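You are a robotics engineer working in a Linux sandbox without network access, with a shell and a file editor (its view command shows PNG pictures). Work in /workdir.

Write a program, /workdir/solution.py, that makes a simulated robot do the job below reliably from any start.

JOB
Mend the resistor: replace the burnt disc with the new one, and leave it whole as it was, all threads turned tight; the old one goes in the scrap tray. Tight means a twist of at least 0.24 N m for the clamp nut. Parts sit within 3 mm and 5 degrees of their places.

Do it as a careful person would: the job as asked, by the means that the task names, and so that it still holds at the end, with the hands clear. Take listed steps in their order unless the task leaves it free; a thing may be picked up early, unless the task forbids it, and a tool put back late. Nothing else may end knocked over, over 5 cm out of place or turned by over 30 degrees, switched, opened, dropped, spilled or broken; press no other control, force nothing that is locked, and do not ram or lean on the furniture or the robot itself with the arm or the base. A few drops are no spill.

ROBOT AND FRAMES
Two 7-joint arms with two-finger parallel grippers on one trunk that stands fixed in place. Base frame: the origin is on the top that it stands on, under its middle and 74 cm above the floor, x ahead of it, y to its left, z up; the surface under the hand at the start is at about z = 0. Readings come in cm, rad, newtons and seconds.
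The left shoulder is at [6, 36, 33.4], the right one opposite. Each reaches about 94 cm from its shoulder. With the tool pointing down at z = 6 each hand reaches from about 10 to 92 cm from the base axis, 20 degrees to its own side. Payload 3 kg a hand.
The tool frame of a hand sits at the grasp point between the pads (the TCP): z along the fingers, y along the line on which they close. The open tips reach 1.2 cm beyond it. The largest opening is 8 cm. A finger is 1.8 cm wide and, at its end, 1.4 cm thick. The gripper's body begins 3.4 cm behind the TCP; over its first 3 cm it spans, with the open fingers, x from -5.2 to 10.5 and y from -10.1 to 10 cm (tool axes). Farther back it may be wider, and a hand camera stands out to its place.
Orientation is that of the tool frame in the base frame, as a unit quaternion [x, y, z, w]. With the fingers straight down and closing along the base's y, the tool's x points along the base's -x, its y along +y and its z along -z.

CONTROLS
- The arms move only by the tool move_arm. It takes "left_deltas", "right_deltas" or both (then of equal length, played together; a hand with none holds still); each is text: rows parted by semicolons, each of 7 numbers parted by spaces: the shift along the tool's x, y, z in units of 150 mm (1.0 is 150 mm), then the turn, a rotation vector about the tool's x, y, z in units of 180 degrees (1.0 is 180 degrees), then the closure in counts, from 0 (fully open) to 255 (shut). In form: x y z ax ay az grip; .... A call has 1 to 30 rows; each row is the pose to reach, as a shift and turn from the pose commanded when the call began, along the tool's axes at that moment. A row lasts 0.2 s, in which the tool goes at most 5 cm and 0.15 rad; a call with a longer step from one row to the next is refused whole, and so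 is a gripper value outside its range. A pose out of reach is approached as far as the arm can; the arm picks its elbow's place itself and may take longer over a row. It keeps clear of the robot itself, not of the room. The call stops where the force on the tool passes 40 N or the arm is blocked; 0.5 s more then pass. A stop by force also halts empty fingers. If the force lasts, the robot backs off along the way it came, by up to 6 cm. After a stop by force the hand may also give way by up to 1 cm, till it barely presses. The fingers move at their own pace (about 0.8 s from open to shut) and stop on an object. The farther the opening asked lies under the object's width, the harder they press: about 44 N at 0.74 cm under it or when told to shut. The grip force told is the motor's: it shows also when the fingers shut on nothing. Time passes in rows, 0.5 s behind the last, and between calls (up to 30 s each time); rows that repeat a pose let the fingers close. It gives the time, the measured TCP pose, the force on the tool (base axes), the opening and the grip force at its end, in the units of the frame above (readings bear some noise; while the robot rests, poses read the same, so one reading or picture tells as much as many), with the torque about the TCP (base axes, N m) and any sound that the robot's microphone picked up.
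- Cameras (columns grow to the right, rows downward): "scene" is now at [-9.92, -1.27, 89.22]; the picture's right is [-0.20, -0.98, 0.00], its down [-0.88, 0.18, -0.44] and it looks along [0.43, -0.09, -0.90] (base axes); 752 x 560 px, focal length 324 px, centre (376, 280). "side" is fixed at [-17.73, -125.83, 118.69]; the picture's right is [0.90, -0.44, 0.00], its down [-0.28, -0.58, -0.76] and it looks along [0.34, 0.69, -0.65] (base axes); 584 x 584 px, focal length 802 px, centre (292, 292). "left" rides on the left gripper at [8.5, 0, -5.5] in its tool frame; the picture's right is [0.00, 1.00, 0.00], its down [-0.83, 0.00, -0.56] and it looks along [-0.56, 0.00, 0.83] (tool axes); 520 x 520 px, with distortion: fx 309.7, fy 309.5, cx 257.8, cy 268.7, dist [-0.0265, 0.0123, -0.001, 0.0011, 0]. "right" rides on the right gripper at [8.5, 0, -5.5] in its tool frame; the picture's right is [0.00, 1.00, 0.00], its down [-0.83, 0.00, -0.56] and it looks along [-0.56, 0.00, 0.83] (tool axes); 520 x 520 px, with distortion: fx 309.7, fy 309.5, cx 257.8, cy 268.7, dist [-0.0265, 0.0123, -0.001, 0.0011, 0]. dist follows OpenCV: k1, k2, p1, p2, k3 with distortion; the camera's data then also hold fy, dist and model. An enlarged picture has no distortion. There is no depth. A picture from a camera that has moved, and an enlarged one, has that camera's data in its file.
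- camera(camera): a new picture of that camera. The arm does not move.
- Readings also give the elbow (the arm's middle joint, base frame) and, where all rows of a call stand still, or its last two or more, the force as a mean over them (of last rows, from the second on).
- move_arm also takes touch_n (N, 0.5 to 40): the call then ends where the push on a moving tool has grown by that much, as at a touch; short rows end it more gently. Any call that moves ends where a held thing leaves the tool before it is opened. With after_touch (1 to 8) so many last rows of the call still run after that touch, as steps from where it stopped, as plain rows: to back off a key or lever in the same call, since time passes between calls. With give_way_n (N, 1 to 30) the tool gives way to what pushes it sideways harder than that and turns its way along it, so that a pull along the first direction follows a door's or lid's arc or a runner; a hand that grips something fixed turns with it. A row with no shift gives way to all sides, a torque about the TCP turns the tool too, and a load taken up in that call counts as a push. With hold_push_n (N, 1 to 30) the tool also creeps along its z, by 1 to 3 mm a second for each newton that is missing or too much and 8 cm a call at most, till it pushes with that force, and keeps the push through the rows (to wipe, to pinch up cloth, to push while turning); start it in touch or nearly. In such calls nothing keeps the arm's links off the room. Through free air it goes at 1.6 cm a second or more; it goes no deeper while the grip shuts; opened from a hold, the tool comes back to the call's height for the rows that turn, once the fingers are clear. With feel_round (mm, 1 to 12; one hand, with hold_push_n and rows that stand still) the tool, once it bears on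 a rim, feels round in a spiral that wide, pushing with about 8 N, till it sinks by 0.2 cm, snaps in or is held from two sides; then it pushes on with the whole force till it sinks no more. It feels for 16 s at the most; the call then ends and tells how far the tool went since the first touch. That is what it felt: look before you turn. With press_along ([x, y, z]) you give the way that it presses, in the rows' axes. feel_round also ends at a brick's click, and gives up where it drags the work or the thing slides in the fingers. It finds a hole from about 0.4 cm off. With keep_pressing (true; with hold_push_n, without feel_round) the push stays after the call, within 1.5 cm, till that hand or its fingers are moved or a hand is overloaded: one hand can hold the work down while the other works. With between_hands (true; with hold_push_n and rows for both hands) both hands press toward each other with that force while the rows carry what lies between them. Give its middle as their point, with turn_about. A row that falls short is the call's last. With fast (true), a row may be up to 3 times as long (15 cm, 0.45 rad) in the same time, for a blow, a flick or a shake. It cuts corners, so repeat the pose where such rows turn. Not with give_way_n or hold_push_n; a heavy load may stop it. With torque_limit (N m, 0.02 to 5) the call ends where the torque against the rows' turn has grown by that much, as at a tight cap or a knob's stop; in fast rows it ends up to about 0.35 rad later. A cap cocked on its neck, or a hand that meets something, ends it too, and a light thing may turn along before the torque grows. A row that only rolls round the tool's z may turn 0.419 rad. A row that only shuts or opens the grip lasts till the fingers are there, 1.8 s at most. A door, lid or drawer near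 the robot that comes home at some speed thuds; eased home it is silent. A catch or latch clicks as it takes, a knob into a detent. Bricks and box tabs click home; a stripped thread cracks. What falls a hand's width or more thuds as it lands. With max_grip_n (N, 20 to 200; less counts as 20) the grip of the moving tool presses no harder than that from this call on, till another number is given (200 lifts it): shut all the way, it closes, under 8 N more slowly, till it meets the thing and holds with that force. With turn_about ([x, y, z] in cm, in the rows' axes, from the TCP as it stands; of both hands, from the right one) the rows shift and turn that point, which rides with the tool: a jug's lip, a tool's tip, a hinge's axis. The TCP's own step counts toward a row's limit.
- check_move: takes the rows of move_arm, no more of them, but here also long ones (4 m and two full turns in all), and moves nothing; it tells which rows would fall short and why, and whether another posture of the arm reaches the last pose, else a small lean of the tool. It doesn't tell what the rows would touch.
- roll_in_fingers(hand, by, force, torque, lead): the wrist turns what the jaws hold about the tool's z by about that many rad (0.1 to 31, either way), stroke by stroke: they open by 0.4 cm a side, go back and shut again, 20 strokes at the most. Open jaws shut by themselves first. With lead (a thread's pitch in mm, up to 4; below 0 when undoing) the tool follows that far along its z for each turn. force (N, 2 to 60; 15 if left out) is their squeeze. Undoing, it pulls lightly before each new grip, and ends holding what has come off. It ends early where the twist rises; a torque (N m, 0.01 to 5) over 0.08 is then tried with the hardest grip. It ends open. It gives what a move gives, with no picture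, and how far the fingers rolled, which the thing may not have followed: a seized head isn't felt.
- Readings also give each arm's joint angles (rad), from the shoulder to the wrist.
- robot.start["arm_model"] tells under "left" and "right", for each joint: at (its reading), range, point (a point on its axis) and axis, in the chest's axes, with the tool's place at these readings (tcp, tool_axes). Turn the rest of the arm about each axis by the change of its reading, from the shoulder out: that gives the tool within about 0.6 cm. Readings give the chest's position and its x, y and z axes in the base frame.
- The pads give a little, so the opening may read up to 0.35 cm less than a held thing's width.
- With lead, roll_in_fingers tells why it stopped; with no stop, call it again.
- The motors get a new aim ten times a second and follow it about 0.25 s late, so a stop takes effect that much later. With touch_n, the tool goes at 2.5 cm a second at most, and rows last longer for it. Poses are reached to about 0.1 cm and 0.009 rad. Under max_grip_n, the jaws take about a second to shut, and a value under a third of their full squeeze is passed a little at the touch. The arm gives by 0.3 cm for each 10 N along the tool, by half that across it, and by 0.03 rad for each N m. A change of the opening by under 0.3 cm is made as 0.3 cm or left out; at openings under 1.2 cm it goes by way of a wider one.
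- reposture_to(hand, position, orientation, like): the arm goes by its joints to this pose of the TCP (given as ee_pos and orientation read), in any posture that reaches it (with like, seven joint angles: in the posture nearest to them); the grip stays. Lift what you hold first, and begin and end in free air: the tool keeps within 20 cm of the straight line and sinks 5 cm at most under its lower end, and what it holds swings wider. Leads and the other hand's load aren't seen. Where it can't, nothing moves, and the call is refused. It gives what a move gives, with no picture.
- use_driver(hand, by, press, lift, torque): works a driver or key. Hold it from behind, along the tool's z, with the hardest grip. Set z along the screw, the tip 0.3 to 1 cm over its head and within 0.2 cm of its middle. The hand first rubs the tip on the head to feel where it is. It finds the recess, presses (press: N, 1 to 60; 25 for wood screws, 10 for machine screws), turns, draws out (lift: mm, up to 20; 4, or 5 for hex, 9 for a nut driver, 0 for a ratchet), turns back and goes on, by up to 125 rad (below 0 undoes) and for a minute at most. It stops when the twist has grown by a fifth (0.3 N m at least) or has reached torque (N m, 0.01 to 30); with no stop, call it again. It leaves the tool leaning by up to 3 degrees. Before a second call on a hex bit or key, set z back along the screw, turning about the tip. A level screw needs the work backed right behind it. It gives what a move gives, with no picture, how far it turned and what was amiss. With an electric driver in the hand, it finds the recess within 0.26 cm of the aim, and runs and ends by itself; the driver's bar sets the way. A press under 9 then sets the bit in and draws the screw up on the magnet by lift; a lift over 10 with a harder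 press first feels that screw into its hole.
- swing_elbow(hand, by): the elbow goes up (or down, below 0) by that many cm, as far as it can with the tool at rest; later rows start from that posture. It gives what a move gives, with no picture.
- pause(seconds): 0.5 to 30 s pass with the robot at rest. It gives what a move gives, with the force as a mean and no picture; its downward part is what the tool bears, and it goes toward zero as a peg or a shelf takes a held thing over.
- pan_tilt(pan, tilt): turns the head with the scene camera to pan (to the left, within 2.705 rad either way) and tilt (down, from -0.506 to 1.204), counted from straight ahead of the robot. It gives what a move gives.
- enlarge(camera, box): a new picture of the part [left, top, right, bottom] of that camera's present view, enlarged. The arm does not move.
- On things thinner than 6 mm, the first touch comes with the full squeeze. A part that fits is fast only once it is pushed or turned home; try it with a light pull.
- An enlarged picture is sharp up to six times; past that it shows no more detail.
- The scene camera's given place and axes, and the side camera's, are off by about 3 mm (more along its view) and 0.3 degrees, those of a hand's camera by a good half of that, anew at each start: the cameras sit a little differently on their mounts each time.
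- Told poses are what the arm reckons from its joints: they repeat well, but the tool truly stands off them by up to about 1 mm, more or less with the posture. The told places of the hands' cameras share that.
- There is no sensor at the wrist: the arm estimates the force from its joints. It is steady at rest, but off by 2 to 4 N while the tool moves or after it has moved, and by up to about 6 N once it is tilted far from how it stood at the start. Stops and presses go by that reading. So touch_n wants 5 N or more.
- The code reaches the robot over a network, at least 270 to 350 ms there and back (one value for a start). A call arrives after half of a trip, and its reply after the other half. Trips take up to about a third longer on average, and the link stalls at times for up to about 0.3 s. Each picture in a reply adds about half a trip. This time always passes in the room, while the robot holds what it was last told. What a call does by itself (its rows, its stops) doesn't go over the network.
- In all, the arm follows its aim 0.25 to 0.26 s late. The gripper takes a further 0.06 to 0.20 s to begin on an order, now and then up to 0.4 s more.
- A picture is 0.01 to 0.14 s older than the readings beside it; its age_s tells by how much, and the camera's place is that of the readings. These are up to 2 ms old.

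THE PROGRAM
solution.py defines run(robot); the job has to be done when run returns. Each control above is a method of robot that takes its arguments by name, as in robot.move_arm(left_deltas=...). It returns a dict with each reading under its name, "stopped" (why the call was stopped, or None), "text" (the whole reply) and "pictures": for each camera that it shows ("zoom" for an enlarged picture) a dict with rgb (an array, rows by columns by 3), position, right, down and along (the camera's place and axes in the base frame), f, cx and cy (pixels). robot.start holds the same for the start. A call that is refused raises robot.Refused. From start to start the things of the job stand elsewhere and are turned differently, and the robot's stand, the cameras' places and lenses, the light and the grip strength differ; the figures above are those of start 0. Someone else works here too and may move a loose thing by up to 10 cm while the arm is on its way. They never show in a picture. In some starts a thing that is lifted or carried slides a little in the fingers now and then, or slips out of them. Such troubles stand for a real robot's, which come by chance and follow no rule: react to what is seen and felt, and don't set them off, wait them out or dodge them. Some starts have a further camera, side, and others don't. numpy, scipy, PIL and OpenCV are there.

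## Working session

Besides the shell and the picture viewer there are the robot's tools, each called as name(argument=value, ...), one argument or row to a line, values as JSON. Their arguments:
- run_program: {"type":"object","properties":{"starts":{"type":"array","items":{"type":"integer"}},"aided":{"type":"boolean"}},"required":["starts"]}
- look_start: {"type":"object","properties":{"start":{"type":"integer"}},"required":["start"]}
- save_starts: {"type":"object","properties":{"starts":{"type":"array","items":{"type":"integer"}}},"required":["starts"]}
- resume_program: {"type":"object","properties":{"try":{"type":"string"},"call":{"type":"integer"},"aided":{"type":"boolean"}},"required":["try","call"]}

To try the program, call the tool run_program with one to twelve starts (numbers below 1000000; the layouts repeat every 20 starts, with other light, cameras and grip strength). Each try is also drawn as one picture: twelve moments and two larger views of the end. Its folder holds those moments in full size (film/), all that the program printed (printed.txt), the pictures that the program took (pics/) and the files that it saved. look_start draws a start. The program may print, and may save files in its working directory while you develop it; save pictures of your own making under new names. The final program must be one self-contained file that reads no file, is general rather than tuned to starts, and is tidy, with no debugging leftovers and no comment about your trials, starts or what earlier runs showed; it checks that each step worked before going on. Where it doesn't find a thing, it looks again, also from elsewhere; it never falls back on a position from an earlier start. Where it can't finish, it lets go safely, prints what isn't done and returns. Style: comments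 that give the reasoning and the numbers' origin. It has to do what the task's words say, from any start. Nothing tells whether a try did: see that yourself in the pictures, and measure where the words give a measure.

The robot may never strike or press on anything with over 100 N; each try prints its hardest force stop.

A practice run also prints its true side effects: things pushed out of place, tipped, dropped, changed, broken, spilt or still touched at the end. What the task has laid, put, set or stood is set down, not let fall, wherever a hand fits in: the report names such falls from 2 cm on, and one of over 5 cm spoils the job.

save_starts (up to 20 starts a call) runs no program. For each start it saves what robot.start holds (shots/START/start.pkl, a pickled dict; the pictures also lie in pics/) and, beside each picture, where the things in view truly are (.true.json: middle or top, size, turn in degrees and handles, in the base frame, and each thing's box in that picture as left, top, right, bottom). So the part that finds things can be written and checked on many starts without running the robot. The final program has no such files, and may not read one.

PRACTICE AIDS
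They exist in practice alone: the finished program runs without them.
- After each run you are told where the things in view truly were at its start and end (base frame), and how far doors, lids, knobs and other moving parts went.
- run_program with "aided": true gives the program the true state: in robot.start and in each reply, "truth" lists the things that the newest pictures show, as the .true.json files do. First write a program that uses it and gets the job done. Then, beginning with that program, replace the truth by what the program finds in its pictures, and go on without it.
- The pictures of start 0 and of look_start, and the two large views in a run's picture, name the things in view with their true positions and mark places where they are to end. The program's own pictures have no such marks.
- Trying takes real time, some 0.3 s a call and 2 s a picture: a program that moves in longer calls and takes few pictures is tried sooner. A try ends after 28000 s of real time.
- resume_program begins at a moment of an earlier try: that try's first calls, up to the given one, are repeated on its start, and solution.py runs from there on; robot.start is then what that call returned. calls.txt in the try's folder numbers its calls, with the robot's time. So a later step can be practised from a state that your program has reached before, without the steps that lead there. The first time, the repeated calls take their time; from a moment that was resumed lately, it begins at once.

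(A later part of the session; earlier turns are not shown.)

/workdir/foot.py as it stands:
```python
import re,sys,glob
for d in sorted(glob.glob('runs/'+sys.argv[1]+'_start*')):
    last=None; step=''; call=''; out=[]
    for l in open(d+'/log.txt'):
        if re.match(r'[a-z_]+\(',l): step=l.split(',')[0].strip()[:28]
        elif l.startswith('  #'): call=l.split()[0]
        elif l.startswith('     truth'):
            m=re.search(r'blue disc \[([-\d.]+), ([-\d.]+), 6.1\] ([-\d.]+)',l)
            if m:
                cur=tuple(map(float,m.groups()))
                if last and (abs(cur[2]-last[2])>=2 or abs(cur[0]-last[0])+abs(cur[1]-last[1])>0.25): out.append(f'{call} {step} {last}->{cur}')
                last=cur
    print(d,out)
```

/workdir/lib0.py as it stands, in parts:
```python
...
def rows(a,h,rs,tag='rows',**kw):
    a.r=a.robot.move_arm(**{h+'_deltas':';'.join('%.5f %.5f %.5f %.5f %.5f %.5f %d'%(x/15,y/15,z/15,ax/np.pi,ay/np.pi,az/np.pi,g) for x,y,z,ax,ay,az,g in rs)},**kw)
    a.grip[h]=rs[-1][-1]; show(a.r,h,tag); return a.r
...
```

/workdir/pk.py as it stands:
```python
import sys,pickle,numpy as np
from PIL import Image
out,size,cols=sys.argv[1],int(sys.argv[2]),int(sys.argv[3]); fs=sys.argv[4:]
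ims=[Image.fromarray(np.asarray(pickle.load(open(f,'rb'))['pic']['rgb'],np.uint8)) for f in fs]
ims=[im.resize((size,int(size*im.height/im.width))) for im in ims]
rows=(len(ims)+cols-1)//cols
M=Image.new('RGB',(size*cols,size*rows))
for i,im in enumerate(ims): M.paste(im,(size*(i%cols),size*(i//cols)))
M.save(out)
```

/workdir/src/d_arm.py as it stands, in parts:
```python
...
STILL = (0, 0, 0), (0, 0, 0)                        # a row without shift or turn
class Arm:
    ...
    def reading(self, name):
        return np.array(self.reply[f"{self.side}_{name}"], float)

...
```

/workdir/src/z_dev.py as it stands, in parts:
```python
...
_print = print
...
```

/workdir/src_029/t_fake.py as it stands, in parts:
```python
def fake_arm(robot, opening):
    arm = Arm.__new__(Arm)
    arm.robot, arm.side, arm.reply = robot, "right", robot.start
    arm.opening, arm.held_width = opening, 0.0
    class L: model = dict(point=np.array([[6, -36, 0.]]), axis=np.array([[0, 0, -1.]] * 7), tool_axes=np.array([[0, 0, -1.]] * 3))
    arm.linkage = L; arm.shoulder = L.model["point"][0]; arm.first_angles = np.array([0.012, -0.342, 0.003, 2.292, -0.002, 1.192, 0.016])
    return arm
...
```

```bash
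cd /workdir; cat src/t_fake.py; cat src/t_press.py; cat src/c_plan.py
```

```text
def fake_arm(robot, opening):
    arm = Arm.__new__(Arm)
    arm.robot, arm.side, arm.reply = robot, "right", robot.start
    arm.opening, arm.held_width = opening, 0.0
    class L: model = dict(point=np.array([[6, -36, 0.]]), axis=np.array([[0, 0, -1.]] * 7), tool_axes=np.array([[0, 0, -1.]] * 3))
    arm.linkage = L; arm.shoulder = L.model["point"][0]; arm.first_angles = np.array([0.012, -0.342, 0.003, 2.292, -0.002, 1.192, 0.016])
    return arm
def yaws(arm):
    T = arm.reply.get("truth") or []
    return [[t["yaw"] for t in T if t["name"] == n and abs(t["centre"][2] - z) < 0.5][:1] for n, z in (("clamp nut", 16.5), ("blue disc", 6.1))]
def fake_job(robot, opening, rod):
    job = Job.__new__(Job); job.robot = robot; job.arm = fake_arm(robot, opening)
    job.stack = [Part(n, k) for n, k in (("a", DISC), ("b", FIN), ("c", DISC), ("d", FIN), ("e", DISC), ("f", PLATE), ("clamp nut", NUT))]
    job.nut = job.stack[-1]; job.parts = list(job.stack); job.rod = np.array(rod)
    return job
def run(robot):
    robot = _Proxy(robot)
    job = fake_job(robot, 4.22, [26.0, 4.43, 0])
    job.nut.raised = PITCH * 110 / 360
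    try: job.tighten()
    except AttributeError as e: print("done", e)


# ----------------------------------------------------------------------------------------------
# Planning: from which side the hand comes
# ----------------------------------------------------------------------------------------------

TRAVEL = 22.5      # TCP height on the way: a held disc then passes 2.8 cm over the nut


@dataclass(frozen=True)
class Pose:
    """At lean 0 the fingers point down; with lean the hand tips toward its yaw, camera uppermost."""
    point: np.ndarray
    yaw: float
    lean: float = 0.0

    @property
    def axes(self):
        return Rotation.from_euler("ZY", [self.yaw, 180 + self.lean], degrees=True).as_matrix()

    def at(self, point):
        return Pose(point, self.yaw, self.lean)

    def at_height(self, z):
        return self.at(flat(self.point) + z * UP)

    def above(self, rise):
        return self.at(self.point + rise * UP)

    def toward(self, other, share):
        return Pose(self.point + share * (other.point - self.point),
                    self.yaw + share * (other.yaw - self.yaw),
                    self.lean + share * (other.lean - self.lean))


def route(start, goal):
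    """The corners of the way to a pose: up, across over everything on the mat, and down."""
    return [pose.at_height(max(pose.point[2], TRAVEL)) for pose in (start, goal)] + [goal]


def waypoints(start, goal):
    """The same way in steps short enough to be checked."""
    up, across, _ = route(start, goal)
    return [up.toward(across, k / 8) for k in range(9)] + [across.toward(goal, 0.5), goal]


@dataclass
class Solid:
    """An upright box or round post that the hand has to keep clear of."""
    centre: np.ndarray        # of its underside
    yaw: float
    size: tuple               # depth, width, height
    radius: float = 0.0       # added on all sides: a post is a box of no depth and width
    hollow: bool = False      # only its walls count

    def level_gap(self, points):
        beyond = np.abs((points - self.centre) @ turned(self.yaw))[..., :2] - np.array(self.size[:2]) / 2
        return np.linalg.norm(np.maximum(beyond, 0), axis=-1) + np.minimum(beyond.max(-1), 0) - self.radius

    def gap(self, points):
        level = self.level_gap(points)
        if self.hollow:
            level = np.abs(level + 0.2) - 0.2
        half = self.size[2] / 2
        beyond = np.stack([level, np.abs(points[..., 2] - self.centre[2] - half) - half], axis=-1)
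        return np.linalg.norm(np.maximum(beyond, 0), axis=-1) + np.minimum(beyond.max(-1), 0)


def post(centre, radius, height):
    return Solid(np.asarray(centre, float), 0.0, (0.0, 0.0, height), radius)


def leaflet_solids(centre, yaw):
    """The leaning sheet as a flight of steps with a margin; its stand ends 6 cm behind its top."""
    depth, width, height = LEAFLET
    return [Solid(centre + heading(yaw) * (3 + low * depth / 2) + UP * low * height, yaw,
                  ((1 - low) * depth + 6, width, height / 8), radius=1.5)
            for low in np.arange(8) / 8]


def hand_balls(opening):
    """The hand as balls (x, y, z, radius) in the tool frame, from its given sizes and pictures."""
    fingers = [(0, side * (opening / 2 + out), z, radius)
               for side in (-1, 1) for out, z, radius in ((0.7, 0.2, 1.0), (1.2, -2.0, 1.4))]
    palm = [(x, y, -4.6, 1.2) for x in (-1, 1) for y in np.linspace(-9, 9, 9)]
    ridge = [(x, y, z, 1.05) for x, z in ((-2.9, -4.8), (-4.4, -5.2))      # opposite the camera
             for y in np.linspace(-7, 7, 9)]
    body = [(0, y, -8.5, 3.2) for y in np.linspace(-7, 7, 5)]
    camera = [(8.8, 0, -6.2, 2.3), (5.5, 0, -9.0, 2.0)]
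    wrist = [(0, 0, z, 4.6) for z in (-13, -17, -21, -25)]
    return np.array(fingers + palm + ridge + body + camera + wrist, float)


class Linkage:
    """The arm's joints, worked out for many postures at once."""

    def __init__(self, start, side):
        self.model = {key: np.array(value, float) for key, value in start["arm_model"][side].items()}
        self.chest = np.array(start["chest position"], float), np.array(start["chest axes"], float).T

    def forward(self, angles):
        """The TCP, the tool's axes, and each joint's point and axis."""
        shift, turn = (np.repeat([part], len(angles), axis=0) for part in self.chest)
        joints, axes = [], []
        for point, axis, change in zip(self.model["point"], unit(self.model["axis"]),
                                       (angles - self.model["at"]).T):
            joints.append(shift + turn @ point)
            axes.append(turn @ axis)
            turn = turn @ Rotation.from_rotvec(np.outer(change, axis)).as_matrix()
            shift = joints[-1] - turn @ point
        return (shift + turn @ self.model["tcp"], turn @ self.model["tool_axes"].T,
                np.stack(joints, axis=1), np.stack(axes, axis=1))

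    def leeway(self, angles):
        """How far each joint is from its nearer stop, in rad."""
        low, high = self.model["range"].T
        return np.minimum(angles - low, high - angles)

    def reach(self, angles, points, tools):
        """Damped least squares toward these poses; gives the angles and the miss in cm."""
        lever = 30.0      # cm per rad, to weigh turns against shifts
        low, high = self.model["range"].T
        for _ in range(12):
            tcp, tool, joints, axes = self.forward(angles)
            twist = Rotation.from_matrix(tools @ tool.transpose(0, 2, 1)).as_rotvec()
            error = np.hstack([(points - tcp) / lever, twist])[..., None]
            rates = np.dstack([np.cross(axes, tcp[:, None] - joints) / lever, axes]).transpose(0, 2, 1)
            inverse = np.linalg.solve(rates @ rates.transpose(0, 2, 1) + 1e-3 * np.eye(6),
                                      rates).transpose(0, 2, 1)
            # The spare freedom goes to keeping off the stops and keeping the elbow up.
            wish = 0.2 * np.sign(low + high - 2 * angles) * np.exp(-4 * self.leeway(angles))
            wish[:, 2] -= 0.05 * angles[:, 2]
            change = wish + (inverse @ (error - rates @ wish[..., None]))[..., 0]
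            change /= np.maximum(np.abs(change).max(axis=1, keepdims=True) / 0.2, 1)
            angles = np.clip(angles + change, low, high)
        return angles, lever * np.linalg.norm(error[..., 0], axis=1)

    def rehearse(self, angles, ways, opening, solids):
        """For each way (a list of poses): the least gap to any solid, and the least leeway."""
        angles = np.tile(angles, (len(ways), 1))
        balls = hand_balls(opening)
        # The forearm is 12 cm thick, and the arm may put it 2 cm from where it is reckoned here.
        radii = np.r_[balls[:, 3], np.full(3, 8.0)]
        gap, leeway = np.full((2, len(ways)), np.inf)
        for poses in zip(*ways):
            points = np.array([pose.point for pose in poses])
            tools = np.array([pose.axes for pose in poses])
            angles, miss = self.reach(angles, points, tools)
            elbow, wrist = self.forward(angles)[2][:, (3, 5)].transpose(1, 0, 2)
            forearm = np.stack([wrist + share * (elbow - wrist) for share in (0, 0.25, 0.5)], axis=1)
            centres = np.hstack([points[:, None] + balls[:, :3] @ tools.transpose(0, 2, 1), forearm])
            gaps = [(solid.gap(centres) - radii).min(axis=1) for solid in solids]
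            gap = np.min([gap, forearm[..., 2].min(axis=1) - radii[-1], *gaps], axis=0)
            leeway = np.minimum(leeway, np.where(miss < 1.0, self.leeway(angles).min(axis=1), -1))
        return gap, leeway
```

```bash
cd /workdir; cat > src/t_aim.py <<'EOF'
def run(robot):
    arm = fake_arm(robot, 4.2)
    aim = [arm.point, arm.axes]
    def play(tag, rows, **o):
        arm.play(rows, **o)
        s, t = rows[-1]
        aim[0] = aim[0] + aim[1] @ np.array(s, float); aim[1] = aim[1] @ Rotation.from_rotvec(t).as_matrix()
        e = arm.point - aim[0]; r = np.degrees(Rotation.from_matrix(arm.axes @ aim[1].T).as_rotvec())
        _print(f"{tag:14s} e {e.round(2)} rot {r.round(2)} j {arm.reading('joint angles')}")
    def roll(d):
        a = np.radians(d); play(f"roll {d}", [((0, 0, 0), (0, 0, t)) for t in np.linspace(0, -a, int(abs(a) / 0.4) + 2)])
    def shift(v): play(f"shift {v}", [(np.array(v) @ aim[1], (0, 0, 0))])
    def still(): play("still", [STILL])
    roll(-100)
    for k in range(3):
        roll(280); still(); shift((0, 0, -0.05)); shift((0, 0, -0.5)); shift((0, 0, 0.55))
        roll(-280); still(); shift((0.05, 0, 0)); shift((0.3, 0, 0)); shift((-0.35, 0, 0))
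    for k in range(4):
        roll(12); roll(12); shift((0, 0.2, 0)); shift((0, -0.2, 0))
EOF
cat src/a_head.py src/b_vision.py src/c_plan.py src/d_arm.py src/e_job.py src/z_dev.py src/t_fake.py src/t_aim.py > solution.py; sed -n '289p' runs/034_start49/calls.txt
```

```text
289 524.7 s move_arm
```

resume_program(
  try="034_start49",
  call=289,
)

```text
start 49: the program ran to its end; ended at 590 s after 47 calls; force stops 0; side effects: none; picture: runs/035_start49/film.png
truly, at the start (base frame, cm): blue disc middle [26.0, -0.5, 6.1], turned -90.0 degrees; cooling fin middle [26.0, -0.5, 7.9], turned -90.0 degrees; new disc middle [26.5, 19.7, 1.5], turned -20.0 degrees; cooling fin middle [26.0, -0.5, 11.5], turned -90.0 degrees; blue disc middle [26.0, -0.5, 13.3], turned -90.0 degrees; brass pressure plate middle [26.0, -0.5, 15.0], turned -90.0 degrees; clamp nut middle [26.0, -0.5, 16.5], turned -90.0 degrees; burnt disc middle [26.0, -0.5, 9.7], turned -90.0 degrees; pulse scrap top [28.0, -29.5, 0.4], turned -90.0 degrees; leaflet middle [49.9, -11.1, 13.3], turned -89.0 degrees; scrap tray middle [28.0, -29.5, 1.5], turned -90.0 degrees
truly, at the end (base frame, cm): blue disc middle [25.7, -0.5, 6.1], turned -113.0 degrees; cooling fin middle [25.7, -0.4, 7.9], turned -113.0 degrees; new disc middle [25.7, -0.5, 9.7], turned -46.0 degrees; cooling fin middle [25.7, -0.5, 11.5], turned -113.0 degrees; blue disc middle [25.6, -0.5, 13.3], turned -99.0 degrees; brass pressure plate middle [25.7, -0.4, 15.0], turned -119.0 degrees; clamp nut middle [25.7, -0.5, 16.5], turned -149.0 degrees; burnt disc middle [27.8, -29.9, 1.5], turned -180.0 degrees; pulse scrap top [28.0, -29.5, 0.4], turned -90.0 degrees; resistor foot middle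 [25.7, -0.5, 8.5], turned -113.0 degrees; leaflet middle [49.9, -11.1, 13.3], turned -89.0 degrees; spares dish middle [26.5, 19.7, 0.8], turned -110.0 degrees; scrap tray middle [28.0, -29.5, 1.5], turned -90.0 degrees
0.75 -3.09]
shift (0, 0, -0.5) e [0.02 0.08 0.02] rot [ 0.22 -0.13 -0.25] j [ 1.52 -0.27 -0.47  2.66 -0.18  0.73 -3.09]
shift (0, 0, 0.55) e [ 0.03  0.08 -0.01] rot [ 0.38 -0.16 -0.25] j [ 1.52 -0.28 -0.47  2.66 -0.19  0.75 -3.09]
roll -280      e [0.05 0.05 0.  ] rot [ 0.12 -0.47 -0.41] j [ 0.89 -0.26  0.19  2.66  0.06  0.74  1.62]
still          e [0.03 0.05 0.01] rot [ 0.23 -0.51 -0.16] j [ 0.89 -0.26  0.19  2.66  0.06  0.74  1.61]
shift (0.05, 0, 0) e [-0.02  0.05  0.  ] rot [ 0.23 -0.51 -0.16] j [ 0.89 -0.26  0.19  2.66  0.06  0.74  1.61]
shift (0.3, 0, 0) e [0.06 0.06 0.  ] rot [ 0.12 -0.47 -0.16] j [ 0.88 -0.25  0.18  2.65  0.06  0.74  1.61]
shift (-0.35, 0, 0) e [ 0.    0.06 -0.01] rot [ 0.23 -0.51 -0.16] j [ 0.89 -0.26  0.19  2.66  0.06  0.74  1.61]
roll 12        e [ 0.    0.07 -0.02] rot [ 0.41 -0.44  0.24] j [ 0.91 -0.26  0.17  2.66  0.05  0.73  1.41]
roll 12        e [-0.01  0.07 -0.02] rot [ 0.45 -0.44  0.27] j [ 0.93 -0.26  0.14  2.66  0.04  0.73  1.2 ]
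shift (0, 0.2, 0) e [ 0.03  0.07 -0.05] rot [ 0.32 -0.55  0.03] j [ 0.93 -0.25  0.14  2.66  0.04  0.73  1.21]
shift (0, -0.2, 0) e [-0.01  0.06 -0.03] rot [ 0.44 -0.56 -0.09] j [ 0.93 -0.26  0.14  2.66  0.04  0.73  1.21]
roll 12        e [-0.02  0.07 -0.03] rot [ 0.14 -0.56  0.08] j [ 0.95 -0.26  0.12  2.66  0.03  0.74  1.  ]
roll 12        e [ 0.    0.07 -0.02] rot [ 0.26 -0.24 -0.08] j [ 0.97 -0.26  0.1   2.66  0.03  0.74  0.8 ]
shift (0, 0.2, 0) e [ 0.04  0.04 -0.02] rot [ 0.25 -0.13 -0.08] j [ 0.97 -0.25  0.1   2.65  0.03  0.74  0.8 ]
shift (0, -0.2, 0) e [0.   0.05 0.09] rot [ 0.26 -0.24 -0.08] j [ 0.97 -0.26  0.1   2.66  0.03  0.74  0.8 ]
roll 12        e [-0.03  0.11  0.  ] rot [ 0.25 -0.15  0.02] j [ 1.04 -0.25  0.03  2.66  0.01  0.74  0.6 ]
roll 12        e [ 0.02  0.08 -0.01] rot [ 0.3  -0.28  0.1 ] j [ 1.06 -0.25  0.01  2.66 -0.    0.74  0.4 ]
shift (0, 0.2, 0) e [-0.04  0.04 -0.03] rot [ 0.3  -0.28 -0.16] j [ 1.06 -0.25  0.01  2.66  0.    0.74  0.41]
shift (0, -0.2, 0) e [ 0.02  0.09 -0.02] rot [ 0.3  -0.28 -0.16] j [ 1.06 -0.25  0.01  2.66  0.    0.74  0.4 ]
roll 12        e [ 0.01  0.1  -0.02] rot [ 0.37 -0.15 -0.02] j [ 1.08 -0.25 -0.01  2.66 -0.01  0.73  0.2 ]
roll 12        e [-0.03  0.08  0.02] rot [ 0.38 -0.16  0.19] j [ 1.1  -0.25 -0.04  2.66 -0.02  0.74 -0.01]
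shift (0, 0.2, 0) e [0.04 0.06 0.05] rot [ 0.38 -0.16 -0.07] j [ 1.1  -0.25 -0.04  2.65 -0.02  0.74 -0.01]
shift (0, -0.2, 0) e [0.   0.05 0.06] rot [ 0.38 -0.16 -0.07] j [ 1.1  -0.26 -0.04  2.66 -0.02  0.74 -0.01]
```

```bash
cd /workdir; python3 foot.py 031; python3 foot.py 030; python3 foot.py 029; python3 foot.py 028; sed -n '/def round_nut/,/def let_go/p' src_029/e_job.py
```

```text
runs/031_start21 []
runs/031_start22 []
runs/031_start24 []
runs/031_start27 []
runs/031_start28 []
runs/031_start29 []
runs/031_start30 []
runs/031_start31 []
runs/031_start32 []
runs/031_start33 ['#20 close_on(clamp nut (26.0, 4.5, -90.0)->(26.0, 4.4, -88.0)']
runs/031_start34 ['#240 stroke(288.0 (30.9, -0.5, -91.0)->(31.0, -0.4, -94.0)']
runs/031_start35 ['#20 close_on(clamp nut (31.0, -0.5, -90.0)->(31.2, -0.6, -86.0)', '#25 close_on(clamp nut (31.2, -0.6, -86.0)->(30.8, -0.1, -85.0)', '#29 close_on(clamp nut (30.8, -0.1, -85.0)->(31.2, -0.7, -81.0)', '#32 close_on(clamp nut (31.2, -0.7, -81.0)->(30.8, -0.5, -84.0)']
runs/030_start17 []
runs/030_start18 []
runs/030_start20 []
runs/030_start23 []
runs/030_start25 []
runs/030_start26 []
runs/029_start14 []
runs/028_start14 ['#17  (31.0, -0.5, -90.0)->(31.0, -0.5, -96.0)']
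    def round_nut(self, yaw):
        """Open the fingers and turn them back to this yaw, at the nut's present height."""
        self.arm.opening, self.arm.held_width = self.nut.width + NUT_PLAY, 0.0
        self.arm.roll(yaw - self.arm.pose.yaw)
        self.arm.move(Pose(self.rod + UP * (self.top - NUT.height + self.nut.raised + NUT.hold), yaw))

    def grip_nut(self):
        if not self.arm.grip(self.nut.width):
            raise Setback("the fingers did not find the nut")

    def holds_fast(self):
        """Try the nut with a light pull; the resistor weighs more than that."""
        return not self.arm.move(self.arm.pose.above(0.6), step=0.1, touch_n=TOUCH + 1)

    def undo(self):
        """Unscrew the nut stroke by stroke, and end holding it."""
        nut = self.nut
        self.close_on(nut, self.hover_over_top(self.stroke_yaw)[0])
        for _ in range(12):
            if not nut.raised:
                self.arm.roll(60.0, step=0.2, wait=4, hold_push_n=PUSH)
                self.arm.ease_off()
            self.arm.roll(self.stroke_yaw + STROKE - self.arm.pose.yaw)
            nut.raised = min(nut.raised + PITCH * STROKE / 360, THREAD)
            if nut.raised == THREAD and not self.holds_fast():
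                return
            self.round_nut(self.stroke_yaw)
            self.grip_nut()
        raise Setback("the nut does not come off")

    def start_thread(self, with_underside_at):
        """Give the nut on the stud a first turn; True if the thread then holds it."""
        taking = self.top + THREAD
        # About the rod's axis, not the hand's: the nut may sit a little off the middle.
        self.arm.move(*[with_underside_at(taking, turn) for turn in np.linspace(0, -FIRST_TURN, 23)[1:]],
                      hold_push_n=5)
        self.nut.raised = THREAD - PITCH * FIRST_TURN / 360
        return self.holds_fast()

    def stroke(self, degrees, slow, **limit):
        """Grip the nut, screw it in (slowly and pressing down, if asked) and let go.

        Gives the twist that the nut stood at the end, or None if the limit ended the stroke. The
        reading errs by up to 0.35 N m with the wrist's angle; against the open hand's that drops out.
        """
        start = self.arm.pose.yaw
        if start - degrees < self.stroke_yaw:
            start = self.stroke_yaw + STROKE
        self.round_nut(start)
        self.grip_nut()
        pace = dict(step=0.1, wait=4, hold_push_n=PUSH) if slow else {}
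        free = self.arm.roll(-degrees, **pace, **limit)
        self.nut.raised = max(self.nut.raised - PITCH * (start - self.arm.pose.yaw) / 360, 0.0)
        loaded = self.arm.reading("ft_torque")[2]
        if slow:
            self.arm.ease_off()
        self.arm.open(self.nut.width + NUT_PLAY)
        return loaded - self.arm.reading("ft_torque")[2] if free else None

    def comes_tight(self):
        """Turn on in steps of 12 degrees, each worth 0.13 N m; False if the nut still runs free."""
        for _ in range(4):
            twist = self.stroke(12.0, slow=True)
            if not TWIST_DOUBT < twist < 2 * TIGHT:
                break
        return twist > TIGHT

    def tighten(self):
        """Quick strokes bring the nut near the plate, slow ones onto it, and short ones make it tight."""
        nut = self.nut
        if self.arm.point[2] > TRAVEL - 1:
            self.close_on(nut, self.hover_over_top()[0])
        for _ in range(24):
            left = 360 * nut.raised / PITCH - BY_FEEL
            slow = left < 60
            # The limits lie under the twist that turns the foot; a quick stroke reads less steadily.
            degrees, limit = (140.0, 0.35) if slow else (min(STROKE, left), 0.5)
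            twist = self.stroke(degrees, slow, torque_limit=limit)
            if (twist is None or twist > TWIST_DOUBT) and self.comes_tight():
                nut.raised = 0.0
                break
        else:
            raise Setback("the nut did not come tight")
        self.arm.move(self.arm.pose.at_height(TRAVEL))
        if not self.shows_on_rod(NUT, self.top - NUT.height):
            raise Setback("the nut is not down on the plate")

    # ---- Giving up ----

    def let_go(self):
```

```bash
cd /workdir; cat runs/034_start44/printed.txt runs/034_start40/printed.txt runs/034_start53/printed.txt runs/034_start33/printed.txt; grep -n -B12 -A3 "PRINT Setback" runs/034_start44/log.txt | grep -v truth | cut -c1-250; echo; grep -n -B12 -A12 "PRINT Setback" runs/034_start40/log.txt | grep -v truth | cut -c1-330
```

```text
#285 t=546 Setback: the nut is not down on the plate.
#309 t=591 The resistor is mended, and the burnt disc is in the scrap tray.
#309 t=591 end
#106 t=206 Setback: the arm was stopped (stopped in row 3 (right hand): the arm was blocked; the commanded pose is now the measured one).
#161 t=302 Setback: the fingers did not get round the upper fin.
#169 t=318 Setback: the upper fin is not where it was.
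#305 t=555 The resistor is mended, and the burnt disc is in the scrap tray.
#305 t=555 end
#292 t=417 Setback: the clamp nut is not where it was.
#378 t=604 The resistor is mended, and the burnt disc is in the scrap tray.
#378 t=604 end
#370 t=612 The resistor is mended, and the burnt disc is in the scrap tray.
#370 t=612 end
833-  #283 544.3 move_arm {'right_deltas': '1 rows'} p[31.07, -0.5, 17.23] F[-0.8, -0.6, 1.1] Tz 0.08 w4.18 j[ 0.45 -0.06  0.52  2.61  0.06  0.59  1.66]  
835-   stroke -> 0.53
836-   comes_tight -> True
837-  #284 545.7 move_arm {'right_deltas': '2 rows'} p[30.97, -0.48, 22.47] F[-0.3, -0.1, -0.6] Tz 0.02 w4.18 j[ 0.46 -0.2   0.5   2.57  0.14  0.74  1.6 ]  
839-shows_on_rod(Kind(radius=1.66, height=1.9, drums=((1.0, 0.0, 0.5), (1.66, 0.5, 1.9)), rings=((1.66, 0.5), (1.66, 1.9), (0.41, 1.9)), colour='dark', hold=1.65), 15.6)
840-  #285 enlarge {'camera': 'right', 'box': [155, 171, 362, 378]} 
842-     fits [([30.537, 0.142, 16.005], np.float64(0.58)), ([30.931, -0.384, 15.101], np.float64(0.58))]
843-   shows_on_rod -> False
844:PRINT Setback: the nut is not down on the plate.
845-free_the_hand()
846-  #286 547.6 move_arm {'right_deltas': '1 rows'} p[30.99, -0.49, 22.43] F[-0.4, -0.2, -0.4] Tz 0.02 w6.89 j[ 0.46 -0.2   0.5   2.57  0.14  0.74  1.6 ]  

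291-park(upper fin)
292-free_spot(upper fin)
293-  #103 check_move {'right_deltas': '21 rows'} every row is in reach
295-   free_spot -> Pose(point=array([34.06, 15.41,  1.65]), yaw=np.float64(214.50563183480222), lean=37.0)
296-  #104 204.3 move_arm {'right_deltas': '21 rows'} p[28.17, 11.43, 8.62] F[-0.7, 1.9, -0.2] Tz -0.08 w5.33 j[ 0.13  0.61  0.98  2.39 -2.03  0.72 -1.  ]  
298-  #105 enlarge {'camera': 'right', 'box': [171, 135, 348, 313]} 
300-set_down(upper fin, Pose(point=array([34.06, 15.41,  1.65]), yaw=np.float64(214.50563183480222), lean=37.0))
301-  #106 206.4 move_arm {'right_deltas': '3 rows'} p[34.34, 15.6, 6.0] F[-2.9, 2.2, -1.1] Tz -0.24 w5.33 j[ 0.2   0.79  0.87  2.17 -2.06  0.71 -1.13] stopped in row 3 (right hand): the arm was blocked; the commanded pose is now the measured one ['the right forearm leant on something, up to 49 N', 'stops so far: 1']
303:PRINT Setback: the arm was stopped (stopped in row 3 (right hand): the arm was blocked; the commanded pose is now the measured one).
304-free_the_hand()
305-survey()
306-go_home()
307-  #107 check_move {'right_deltas': '11 rows'} every row is in reach
309-  #108 212.1 move_arm {'right_deltas': '23 rows'} p[35.16, -31.82, 36.85] F[0.0, 1.1, 0.3] Tz -0.15 w5.33 j[-0.29 -0.69  0.63  2.53 -0.16  1.54 -1.02]  ['stops so far: 1']
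311-  #109 214.9 move_arm {'right_deltas': '10 rows'} p[36.0, -54.01, 43.97] F[-0.9, -0.6, -2.0] Tz -0.15 w5.33 j[-0.83 -0.3   0.39  2.08 -0.18  1.92 -0.5 ]  ['stops so far: 1']
313-  #110 216.4 reposture_to {'hand': 'right', 'position': [36.0, -54.0, 44.0], 'like': [0.065, -0.014, 0.03, 1.855, 0.0, 1.302, 0.096], 'orientation': [0.0, 0.9483236552061992, 0.0, -0.31730465640509214]} p[35.99, -54.01, 44.07] F[-0.6, -0.8, -1.6] Tz -0.12 w5.33 j[-0.58 -0.28  0.17  2.07 -0.22  1.93 -0.45]  ['stops so far: 1'
315-  #111 enlarge {'camera': 'scene', 'box': [166, 120, 591, 436]} 
--
470-locate(upper fin)
471-  #158 enlarge {'camera': 'right', 'box': [164, 258, 351, 446]} 
473-     fits [([34.153, 15.416, -0.074], np.float64(0.98)), ([34.144, 15.418, -0.037], np.float64(0.98))]
474-   -> mat [34.15 15.42  0.  ]
475-close_on(upper fin, Pose(point=array([34.15, 15.42,  1.65]), yaw=np.float64(-10.546004406780611), lean=37.0))
476-  #159 296.8 move_arm {'right_deltas': '1 rows'} p[34.14, 15.43, 8.67] F[-0.4, -2.5, -0.6] Tz -0.14 w6.82 j[0.27 0.81 0.72 1.85 0.07 0.97 1.04]  ['stops so far: 1']
478-  #160 300.4 move_arm {'right_deltas': '2 rows', 'touch_n': 6.0} p[34.16, 15.4, 1.67] F[0.1, -2.1, 0.4] Tz -0.2 w6.82 j[0.31 0.95 0.67 1.81 0.03 0.87 1.01]  ['stops so far: 1']
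480-  #161 302.0 move_arm {'right_deltas': '1 rows'} p[34.16, 15.41, 1.66] F[0.1, -2.0, 0.6] Tz -0.2 w0.0 j[0.31 0.95 0.67 1.81 0.02 0.87 1.01]  ['stops so far: 1']
482:PRINT Setback: the fingers did not get round the upper fin.
483-free_the_hand()
484-  #162 303.6 move_arm {'right_deltas': '1 rows'} p[34.16, 15.4, 1.65] F[0.1, -1.9, 0.3] Tz -0.17 w6.82 j[0.31 0.95 0.67 1.81 0.02 0.87 1.01]  ['stops so far: 1']
486-survey()
487-go_home()
488-  #163 check_move {'right_deltas': '11 rows'} every row is in reach
490-  #164 309.3 move_arm {'right_deltas': '23 rows'} p[35.95, -53.98, 44.05] F[0.0, 1.4, -0.5] Tz -0.08 w6.82 j[-0.51 -0.67 -0.03  2.41 -0.02  1.4  -0.53]  ['stops so far: 1']
492-  #165 310.4 reposture_to {'hand': 'right', 'position': [36.0, -54.0, 44.0], 'like': [0.065, -0.014, 0.03, 1.855, 0.0, 1.302, 0.096], 'orientation': [0.0, 1.0, 0.0, 6.123233995736766e-17]} p[35.97, -53.96, 44.05] F[0.1, 1.3, -0.8] Tz -0.11 w6.82 j[-0.53 -0.67 -0.01  2.41 -0.01  1.4  -0.54]  ['stops so far: 1']
494-  #166 enlarge {'camera': 'scene', 'box': [166, 120, 591, 436]} 
--
496-    Solid(centre=array([30.7, -5.3,  0. ]), yaw=np.float64(1.0), size=(10.0, 13.0, 1.0), radius=0.0, hollow=False) Solid(centre=array([ 32.7, -34.2,   0. ]), yaw=np.float64(0.0), size=(12.0, 13.0, 3.0), radius=0.0, hollow=True) Solid(centre=array([33. , 28.7,  0. ]), yaw=np.float64(18.0), size=(12.0, 13.0, 1.6), radius=0.0, 
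497-#166 t=310
498-bring(upper fin, rod)
499-pick_up(upper fin, 37.0)
500-  #167 check_move {'right_deltas': '21 rows'} every row is in reach
502-  #168 317.6 move_arm {'right_deltas': '22 rows'} p[34.59, 15.43, 8.72] F[-1.3, -2.3, 0.3] Tz -0.23 w6.82 j[0.14 0.74 0.82 2.1  0.26 0.53 1.3 ]  ['stops so far: 1']
504-locate(upper fin)
505-  #169 enlarge {'camera': 'right', 'box': [159, 249, 346, 436]} 
507-     fits [([34.283, 17.785, -0.008], np.float64(0.06)), ([34.226, 17.662, 0.592], np.float64(0.05))]
508:PRINT Setback: the upper fin is not where it was.
509-free_the_hand()
510-  #170 319.1 move_arm {'right_deltas': '1 rows'} p[34.6, 15.43, 8.72] F[-1.4, -2.1, 0.0] Tz -0.25 w6.82 j[0.14 0.74 0.82 2.1  0.26 0.53 1.3 ]  ['stops so far: 1']
512-survey()
513-go_home()
514-  #171 check_move {'right_deltas': '11 rows'} every row is in reach
516-  #172 324.6 move_arm {'right_deltas': '22 rows'} p[35.92, -54.02, 43.89] F[-1.1, 1.5, -0.3] Tz -0.07 w6.82 j[-0.56 -0.67  0.01  2.42  0.01  1.4  -0.55]  ['stops so far: 1']
518-  #173 325.6 reposture_to {'hand': 'right', 'position': [36.0, -54.0, 44.0], 'like': [0.065, -0.014, 0.03, 1.855, 0.0, 1.302, 0.096], 'orientation': [0.0, 1.0, 0.0, 6.123233995736766e-17]} p[36.02, -53.99, 43.94] F[-1.6, 0.9, -1.0] Tz -0.12 w6.82 j[-0.56 -0.66  0.01  2.41  0.01  1.4  -0.55]  ['stops so far: 1']
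520-  #174 enlarge {'camera': 'scene', 'box': [166, 120, 591, 436]} 
```

```bash
cd /workdir; cat src/b_vision.py
```

```text
# ----------------------------------------------------------------------------------------------
# Seeing
# ----------------------------------------------------------------------------------------------

GOOD_FIT = 0.7     # a true outline has an edge nearly all along it, a chance one on about half


class View:
    """An enlarged picture (these have no distortion) with its camera."""

    def __init__(self, picture, shift=0.0, gain=1.0):
        # The mat tells the light's strength and tint; where little of it shows, the given gain holds.
        rgb = np.asarray(picture["rgb"], float)
        greenish = (rgb[..., 1] > 1.15 * rgb[..., 0]) & (rgb[..., 1] > 1.05 * rgb[..., 2])
        self.gain = MAT_COLOUR / np.median(rgb[greenish], axis=0) if greenish.mean() > 0.15 else gain
        self.rgb = (rgb * self.gain).astype(np.float32)
        self.eye = np.asarray(picture["position"], float) + shift
        self.axes = np.array([picture["right"], picture["down"], picture["along"]], float)
        self.f = picture["f"]
        self.centre = np.array([picture["cx"], picture["cy"]]) - 0.5
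        self.size = np.array(self.rgb.shape[1::-1])
        self._blurred = {}

    def pixels(self, points):
        local = (points - self.eye) @ self.axes.T
        return self.centre + self.f * local[..., :2] / np.maximum(local[..., 2:], 0.1)

    def scale(self, point):
        """Pixels per cm at this point."""
        return self.f / max((point - self.eye) @ self.axes[2], 1.0)

    def shows(self, pixels):
        return np.all((pixels >= 2) & (pixels <= self.size - 3), axis=-1)

    def box_round(self, point, radius):
        """The part of this picture to enlarge; beyond six times there is no more detail."""
        half = self.size * np.clip(radius * self.scale(point) / self.size[1], 1 / 12, 1 / 2)
        middle = np.clip(self.pixels(point), half, self.size - half)
        return np.rint(np.r_[middle - half, middle + half]).astype(int).tolist()

    def read(self, image, pixels):
        column, row = np.moveaxis(np.clip(np.rint(pixels), 0, self.size - 1).astype(int), -1, 0)
        return image[row, column]

    def share_of(self, colour, points):
        return has_colour(self.read(self.rgb, self.pixels(points)), colour).mean()

    def tones(self, blur):
        """The blurred logarithm of the colours: its steps are the same in dim and bright light."""
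        blur = round(max(blur, 1.0) * 2) / 2
        if blur not in self._blurred:
            self._blurred[blur] = cv2.GaussianBlur(np.log(self.rgb + 15), (0, 0), blur)
        return self._blurred[blur], blur


def has_colour(rgb, name):
    """Colour classes by channel ratios, which shadows leave nearly unchanged.

    In plain light a sound face is about 110 bright and a burnt one 50: "black" parts the two.
    "grey" and "dark" are wider, for pictures whose exposure is not known.
    """
    r, g, b = np.moveaxis(np.asarray(rgb, float) + 4, -1, 0)
    top, low = np.maximum(np.maximum(r, g), b), np.minimum(np.minimum(r, g), b)
    mat = (g > 1.22 * r) & (g > 1.02 * b)
    return {"mat": mat,
            "red": r > 2.0 * g,
            "brass": (r > 1.6 * b) & (g > 1.35 * b) & (r < 2.0 * g) & ~mat,
            "grey": (top < 1.45 * low) & (top > 55) & ~mat,
            "white": (top < 1.4 * low) & (low > 120),
            "dark": (top < 92) & ~mat,
            "black": (top < 78) & ~mat}[name]


def frame_about(axis):
    """A rotation matrix whose third column is this axis."""
    first = unit(np.cross(np.eye(3)[np.argmin(np.abs(axis))], axis))
    return np.stack([first, np.cross(axis, first), axis], axis=1)


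def in_sight(points, eye, drums):
    """Which points no drum hides from the eye; all in the drums' own frame."""
    ray = eye - points
    rise = np.where(np.abs(ray[:, 2]) < 1e-6, 1e-6, ray[:, 2])
    nearest = -np.sum(points[:, :2] * ray[:, :2], 1) / (np.sum(ray[:, :2] ** 2, 1) + 1e-9)
    seen = np.ones(len(points), bool)
    for radius, low, high in drums:
        # The drum is shrunk by 0.2 mm, so that it does not hide the points on its own skin.
        ends = np.sort([(low + 0.02 - points[:, 2]) / rise, (high - 0.02 - points[:, 2]) / rise], 0)
        first, last = np.maximum(ends[0], 0), np.minimum(ends[1], 1)
        closest = points[:, :2] + np.clip(nearest, first, last)[:, None] * ray[:, :2]
        seen &= (first >= last) | (np.hypot(*closest.T) > radius - 0.02)
    return seen


def outline(shape, base, axis, eye, spacing=0.15):
    """Points and tangents along those edges of a round body that the eye can see."""
    drums, rings = shape
    frame = frame_about(axis)
    eye = (eye - base) @ frame
    points, tangents = [], []
    for radius, z in rings:
        a = np.linspace(0, 2 * np.pi, int(2 * np.pi * max(radius, 0.9) / spacing), endpoint=False)
        points.append(np.stack([radius * np.cos(a), radius * np.sin(a), np.full_like(a, z)], 1))
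        tangents.append(np.stack([-np.sin(a), np.cos(a), np.zeros_like(a)], 1))
    away, bearing = np.hypot(eye[0], eye[1]), np.arctan2(eye[1], eye[0])
    steepness = away / np.linalg.norm(eye - UP * rings[-1][1])
    for radius, low, high in drums:
        if away > radius + 1 and radius > 1:
            z = np.arange(low + 0.2, high - 0.15, spacing / steepness)
            for a in bearing + np.array([-1, 1]) * np.arccos(radius / away):
                points.append(np.outer(z, UP) + radius * np.array([np.cos(a), np.sin(a), 0]))
                tangents.append(np.tile(UP, (len(z), 1)))
    points, tangents = np.vstack(points), np.vstack(tangents)
    seen = in_sight(points, eye, drums)
    return base + points[seen] @ frame.T, tangents[seen] @ frame.T


def across_edge(view, points, tangents):
    along = unit(view.pixels(points + 0.01 * tangents) - view.pixels(points) + 1e-9)
    return np.stack([-along[:, 1], along[:, 0]], axis=1)


def edge_scores(view, shape, base, axis, offsets, step):
    """For each offset of the body, how well the picture's edges run along its outline (0 to 1)."""
    points, tangents = outline(shape, base, axis, view.eye, spacing=0.3)
    tones, blur = view.tones(0.6 * step * view.scale(points.mean(0)))
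    pixels = view.pixels(points + offsets[:, None])

    def step_along(direction):
        ahead, behind = (view.read(tones, pixels + s * blur * direction) for s in (1, -1))
        return np.linalg.norm(ahead - behind, axis=-1)

    # Busy print has steps in all directions; a true edge has none along itself.
    normal = across_edge(view, points, tangents)
    contrast = np.maximum(step_along(normal) - step_along(normal[:, ::-1] * [1, -1]), 0)
    shown = view.shows(pixels)
    return np.sum(shown * contrast / (contrast + 0.15), 1) / np.maximum(shown.sum(1), len(points) / 2)


def nearest_edges(view, pixels, normal, window):
    """How many pixels along each normal the likeliest edge lies, and whether there is one."""
    tones, blur = view.tones(window / 6)
    ticks = np.arange(-int(window) - 2, int(window) + 3)
    line = (pixels[:, None] + ticks[:, None] * normal[:, None]).astype(np.float32)
    profile = cv2.remap(tones, line, None, cv2.INTER_LINEAR, borderMode=cv2.BORDER_REPLICATE)
    slope = np.linalg.norm(np.gradient(profile, axis=1), axis=-1) * (blur + 1)
    before, here, after = slope[:, :-2], slope[:, 1:-1], slope[:, 2:]
    merit = (here >= before) * (here > after) * (here > 0.04) * here / (here + 0.1)
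    merit = merit * np.exp(-(ticks[1:-1] / window) ** 2)
    pick = np.arange(len(pixels)), merit.argmax(1)
    bend = before[pick] - 2 * here[pick] + after[pick] - 1e-9
    return ticks[1:-1][pick[1]] + 0.5 * (before[pick] - after[pick]) / bend, merit[pick] > 0


@dataclass
class Fit:
    base: np.ndarray      # middle of the underside
    axis: np.ndarray
    share: float          # of the outline that has an edge on it


def refine(view, shape, base, axis, height_doubt, hinge=None):
    """Draw the outline onto the picture's edges: robust least squares in a narrowing window.

    The body may shift freely in the level plane, by about height_doubt upward, and, where a hinge
    direction is given, tip about that.
    """
    start, tipped, top = base, 0.0, shape[1][-1][1]
    for window_cm in (0.25, 0.18, 0.12, 0.09, 0.06, 0.05, 0.04):
        points, tangents = outline(shape, base, axis, view.eye)
        shown = view.shows(view.pixels(points))
        if shown.sum() < 40:
            return Fit(base, axis, 0.0)
        points, tangents = points[shown], tangents[shown]
        pivot, pixels = base + top * axis, view.pixels(points)
        scale = view.scale(pivot)
        window = max(window_cm * scale, 2.0)
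        normal = across_edge(view, points, tangents)
        miss, found = nearest_edges(view, pixels, normal, window)
        motions = [*np.eye(3), np.zeros(3) if hinge is None else np.cross(hinge, points - pivot)]
        rates = np.stack([np.sum((view.pixels(points + 0.01 * m) - pixels) * normal, 1) / 0.01
                          for m in motions], axis=1)
        # Neighbouring edge points err together, so each counts as if it were 1 mm uncertain.
        prior = (0.1 * scale / np.array([5.0, 5.0, height_doubt, 0.15])) ** 2
        so_far, change = np.r_[base - start, tipped], np.zeros(4)
        for _ in range(4):
            weight = found / (1 + (3 * (miss - rates @ change) / window) ** 2) ** 2
            change = np.linalg.solve((rates.T * weight) @ rates + np.diag(prior),
                                     (rates.T * weight) @ miss - prior * so_far)
        if hinge is not None:
            axis, tipped = Rotation.from_rotvec(hinge * change[3]).apply(axis), tipped + change[3]
        base = pivot + change[:3] - top * axis
    on_edge = found & (np.abs(miss - rates @ change) < max(0.04 * scale, 1.0))
    return Fit(base, axis, on_edge.mean())


def fit_near(view, shape, base, reach, height_doubt=0.1, axis=UP):
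    """The best fits of a body within reach of this place, the likeliest first."""
    step = 0.3
    tiles = grid(max(reach - 2, 0), 5.0)      # the outline changes little within one tile
    offsets = grid(min(reach, 2.4), step)
    peaks = []
    for tile in base + tiles:
        if view.shows(view.pixels(tile + axis * shape[1][-1][1])):
            scores = edge_scores(view, shape, tile, axis, offsets, step)
            for _ in range(2):
                best = offsets[scores.argmax()]
                peaks.append((scores.max(), tile + best))
                scores = scores * (np.linalg.norm(offsets - best, axis=1) > 1.5 * step)
    peaks.sort(key=lambda peak: -peak[0])
    fits = [refine(view, shape, place, axis, height_doubt) for _, place in peaks[:3 + int(reach / 2)]]
    if fits and height_doubt > 0.1:
        # Nearer or farther along the line of sight, the outline can catch on the wrong edges.
        best = max(fits, key=lambda fit: fit.share).base
        sight = unit(best + axis * shape[1][-1][1] - view.eye)
        fits += [refine(view, shape, best + sight * by, axis, height_doubt)
                 for by in (-0.6, -0.3, 0.3, 0.6)]
    return sorted(fits, key=lambda fit: -fit.share)


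def face_of(kind, base):
    """Points on the upper face of a part."""
    return base + UP * kind.height + circle(0.7 * kind.radius)


def fits_of(view, kind, near, reach, height_doubt):
    """Where parts of this kind lie within reach of this place, the likeliest first."""
    return [fit.base for fit in fit_near(view, kind.shape, near, reach, height_doubt)
            if fit.share > GOOD_FIT and view.share_of(kind.colour, face_of(kind, fit.base)) > 0.5]


def rectangle(depth, width, z):
    """Points round a level rectangle."""
    ticks = np.linspace(-0.5, 0.5, 6)
    border = [(a, b) for a in ticks for b in ticks if max(abs(a), abs(b)) == 0.5]
    return np.array([(a * depth, b * width, z) for a, b in border])


def box_marks(size, colour):
    """Its colour just inside a box's outline, and mat just outside."""
    depth, width, height = size
    inside = [rectangle(depth - inset, width - inset, height / 2) for inset in (1.4, 4.0)]
    return (np.vstack(inside), colour), (rectangle(depth + 2, width + 2, height / 2), "mat")


def leaflet_marks():
    """Paper on the leaning sheet, and mat before its foot and beside its lower half."""
    depth, width, height = LEAFLET

    def on_sheet(ups, acrosses):
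        return [((u - 0.5) * depth, a * width, u * height) for u in ups for a in acrosses]

    across = np.linspace(-0.48, 0.48, 9)
    before = [(-depth / 2 - 1.0, a * width, 0) for a in across]
    return ((np.array(on_sheet((0.03, 0.25, 0.5, 0.95), across)), "white"),
            (np.array(before + on_sheet((0.05, 0.15, 0.25, 0.35), (-0.525, 0.525))), "mat"))


def match_marks(view, marks, near, reach):
    """Where on the mat, and how turned, the marks best meet their colours; and how well (0 to 1)."""
    layers = [cv2.GaussianBlur(has_colour(view.rgb, name).astype(np.float32), (0, 0),
                               0.4 * view.scale(near)) for _, name in marks]
    yaw, turn = 0.0, 90.0
    for step, turn_step in ((1.5, 10.0), (0.5, 3.0), (0.2, 1.0)):
        places, yaws = near + grid(reach, step), yaw + np.arange(-turn, turn + 0.1, turn_step)
        places = places[on_mat(places, FOOT[1] / 2)]
        scores = np.ones((len(yaws), len(places)))
        for score, angle in zip(scores, yaws):
            for (points, _), layer in zip(marks, layers):
                pixels = view.pixels(places[:, None] + points @ turned(angle).T)
                score *= np.mean(view.read(layer, pixels) * view.shows(pixels), axis=1)
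        row, column = np.unravel_index(scores.argmax(), scores.shape)
        near, yaw, reach, turn = places[column], yaws[row], 1.5 * step, turn_step
    return near, yaw, scores.max()
```

```bash
cd /workdir; python3 pk.py tmp/a.png 520 3 runs/034_start44/p285.pkl runs/034_start49/p290.pkl runs/034_start55/p338.pkl; grep -n "#28[3-5] " -A1 runs/034_start44/log.txt | grep truth | cut -c1-700; grep -n "#10[4-6] " -A1 runs/034_start40/log.txt | grep truth | cut -c1-700; grep -n "Solid" runs/034_start40/log.txt | head -1 | cut -c1-900; cat off.py | head -40
```

```text
834-     truth blue disc [31.0, -0.5, 6.1] -90.0 t0; cooling fin [31.0, -0.5, 7.9] -90.0 t0; new disc [31.0, -0.5, 9.7] -35.0 t0; cooling fin [31.0, -0.5, 11.5] -89.0 t0; blue disc [31.0, -0.5, 13.3] -120.0 t0; brass pressure plate [31.0, -0.5, 15.0] -76.0 t0; clamp nut [31.0, -0.5, 16.5] 29.0 t0; burnt disc [32.8, -29.4, 1.5] -149.0 t0; resistor foot [31.0, -0.5, 8.5] -90.0 t0; spares dish [26.2, 24.8, 0.8] -123.0 t0; scrap tray [33.0, -29.5, 1.5] -90.0 t0
838-     truth blue disc [31.0, -0.5, 6.1] -90.0 t0; cooling fin [31.0, -0.5, 7.9] -90.0 t0; new disc [31.0, -0.5, 9.7] -35.0 t0; cooling fin [31.0, -0.5, 11.5] -89.0 t0; blue disc [31.0, -0.5, 13.3] -120.0 t0; brass pressure plate [31.0, -0.5, 15.0] -76.0 t0; clamp nut [31.0, -0.5, 16.5] 29.0 t0; burnt disc [32.8, -29.4, 1.5] -149.0 t0; resistor foot [31.0, -0.5, 8.5] -90.0 t0; spares dish [26.2, 24.8, 0.8] -123.0 t0; scrap tray [33.0, -29.5, 1.5] -90.0 t0
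841-     truth blue disc [31.0, -0.5, 6.1] -90.0 t0; cooling fin [31.0, -0.5, 7.9] -90.0 t0; new disc [31.0, -0.5, 9.7] -35.0 t0; cooling fin [31.0, -0.5, 11.5] -89.0 t0; blue disc [31.0, -0.5, 13.3] -120.0 t0; brass pressure plate [31.0, -0.5, 15.0] -76.0 t0; clamp nut [31.0, -0.5, 16.5] 29.0 t0; burnt disc [32.8, -29.4, 1.5] -149.0 t0; resistor foot [31.0, -0.5, 8.5] -90.0 t0; spares dish [26.2, 24.8, 0.8] -123.0 t0; scrap tray [33.0, -29.5, 1.5] -90.0 t0
297-     truth blue disc [31.0, -5.6, 6.1] -89.0 t0; cooling fin [31.0, -5.6, 7.9] -89.0 t0; new disc [33.5, 28.3, 1.5] 18.0 t0; cooling fin [28.1, 11.5, 8.1] 31.0 t0; blue disc [16.1, 12.5, 1.1] -89.0 t0; brass pressure plate [25.1, 9.5, 0.6] -105.0 t0; clamp nut [19.0, 3.5, 1.0] 50.0 t0; burnt disc [31.0, -5.6, 9.7] -89.0 t0; resistor foot [31.0, -5.6, 8.5] -89.0 t0; spares dish [33.5, 28.3, 0.8] -72.0 t0
299-     truth blue disc [31.0, -5.6, 6.1] -89.0 t0; cooling fin [31.0, -5.6, 7.9] -89.0 t0; new disc [33.5, 28.3, 1.5] 18.0 t0; cooling fin [28.1, 11.5, 8.1] 31.0 t0; blue disc [16.1, 12.5, 1.1] -89.0 t0; brass pressure plate [25.1, 9.5, 0.6] -105.0 t0; clamp nut [19.0, 3.5, 1.0] 50.0 t0; burnt disc [31.0, -5.6, 9.7] -89.0 t0; resistor foot [31.0, -5.6, 8.5] -89.0 t0; spares dish [33.5, 28.3, 0.8] -72.0 t0
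302-     truth blue disc [31.1, -5.6, 6.1] -89.0 t0; cooling fin [31.1, -5.6, 7.9] -89.0 t0; new disc [33.5, 28.3, 1.5] 18.0 t0; cooling fin [34.3, 15.7, 5.5] 31.0 t0; blue disc [16.1, 12.5, 1.1] -89.0 t0; brass pressure plate [25.1, 9.5, 0.6] -105.0 t0; clamp nut [19.0, 3.5, 1.0] 50.0 t0; burnt disc [31.1, -5.6, 9.7] -89.0 t0; spares dish [33.5, 28.3, 0.8] -72.0 t0; resistor foot [31.0, -5.6, 8.5] -89.0 t0
13:    Solid(centre=array([30.5, -5.3,  0. ]), yaw=np.float64(-1.0), size=(10.0, 13.0, 1.0), radius=0.0, hollow=False) Solid(centre=array([ 32.7, -34.2,   0. ]), yaw=np.float64(0.0), size=(12.0, 13.0, 3.0), radius=0.0, hollow=True) Solid(centre=array([33. , 28.7,  0. ]), yaw=np.float64(18.0), size=(12.0, 13.0, 1.6), radius=0.0, hollow=True) Solid(centre=array([ 58.29, -14.79,   0.  ]), yaw=np.float64(4.0), size=(np.float64(19.5), 42.0, 3.3125), radius=1.5, hollow=False)
import pickle, json, numpy as np, glob
src = "".join(open(f"/workdir/src/{n}.py").read() for n in ("a_head","b_vision","c_plan","d_arm","e_job"))
exec(src)
np.set_printoptions(precision=2, suppress=True, linewidth=220)
class R:
    Refused = Exception
    def __init__(s, k): s.start = pickle.load(open(f"/workdir/shots/{k}/start.pkl","rb"))
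def truth(k):
    out = {}
    for f in sorted(glob.glob(f"/workdir/shots/{k}/pics/*.true.json")):
        d = json.load(open(f))
        for t in (d if isinstance(d, list) else d.get("things", d)):
            out.setdefault(t["name"], t)
    return out
if __name__ == "__main__":
    print(truth(11))
```

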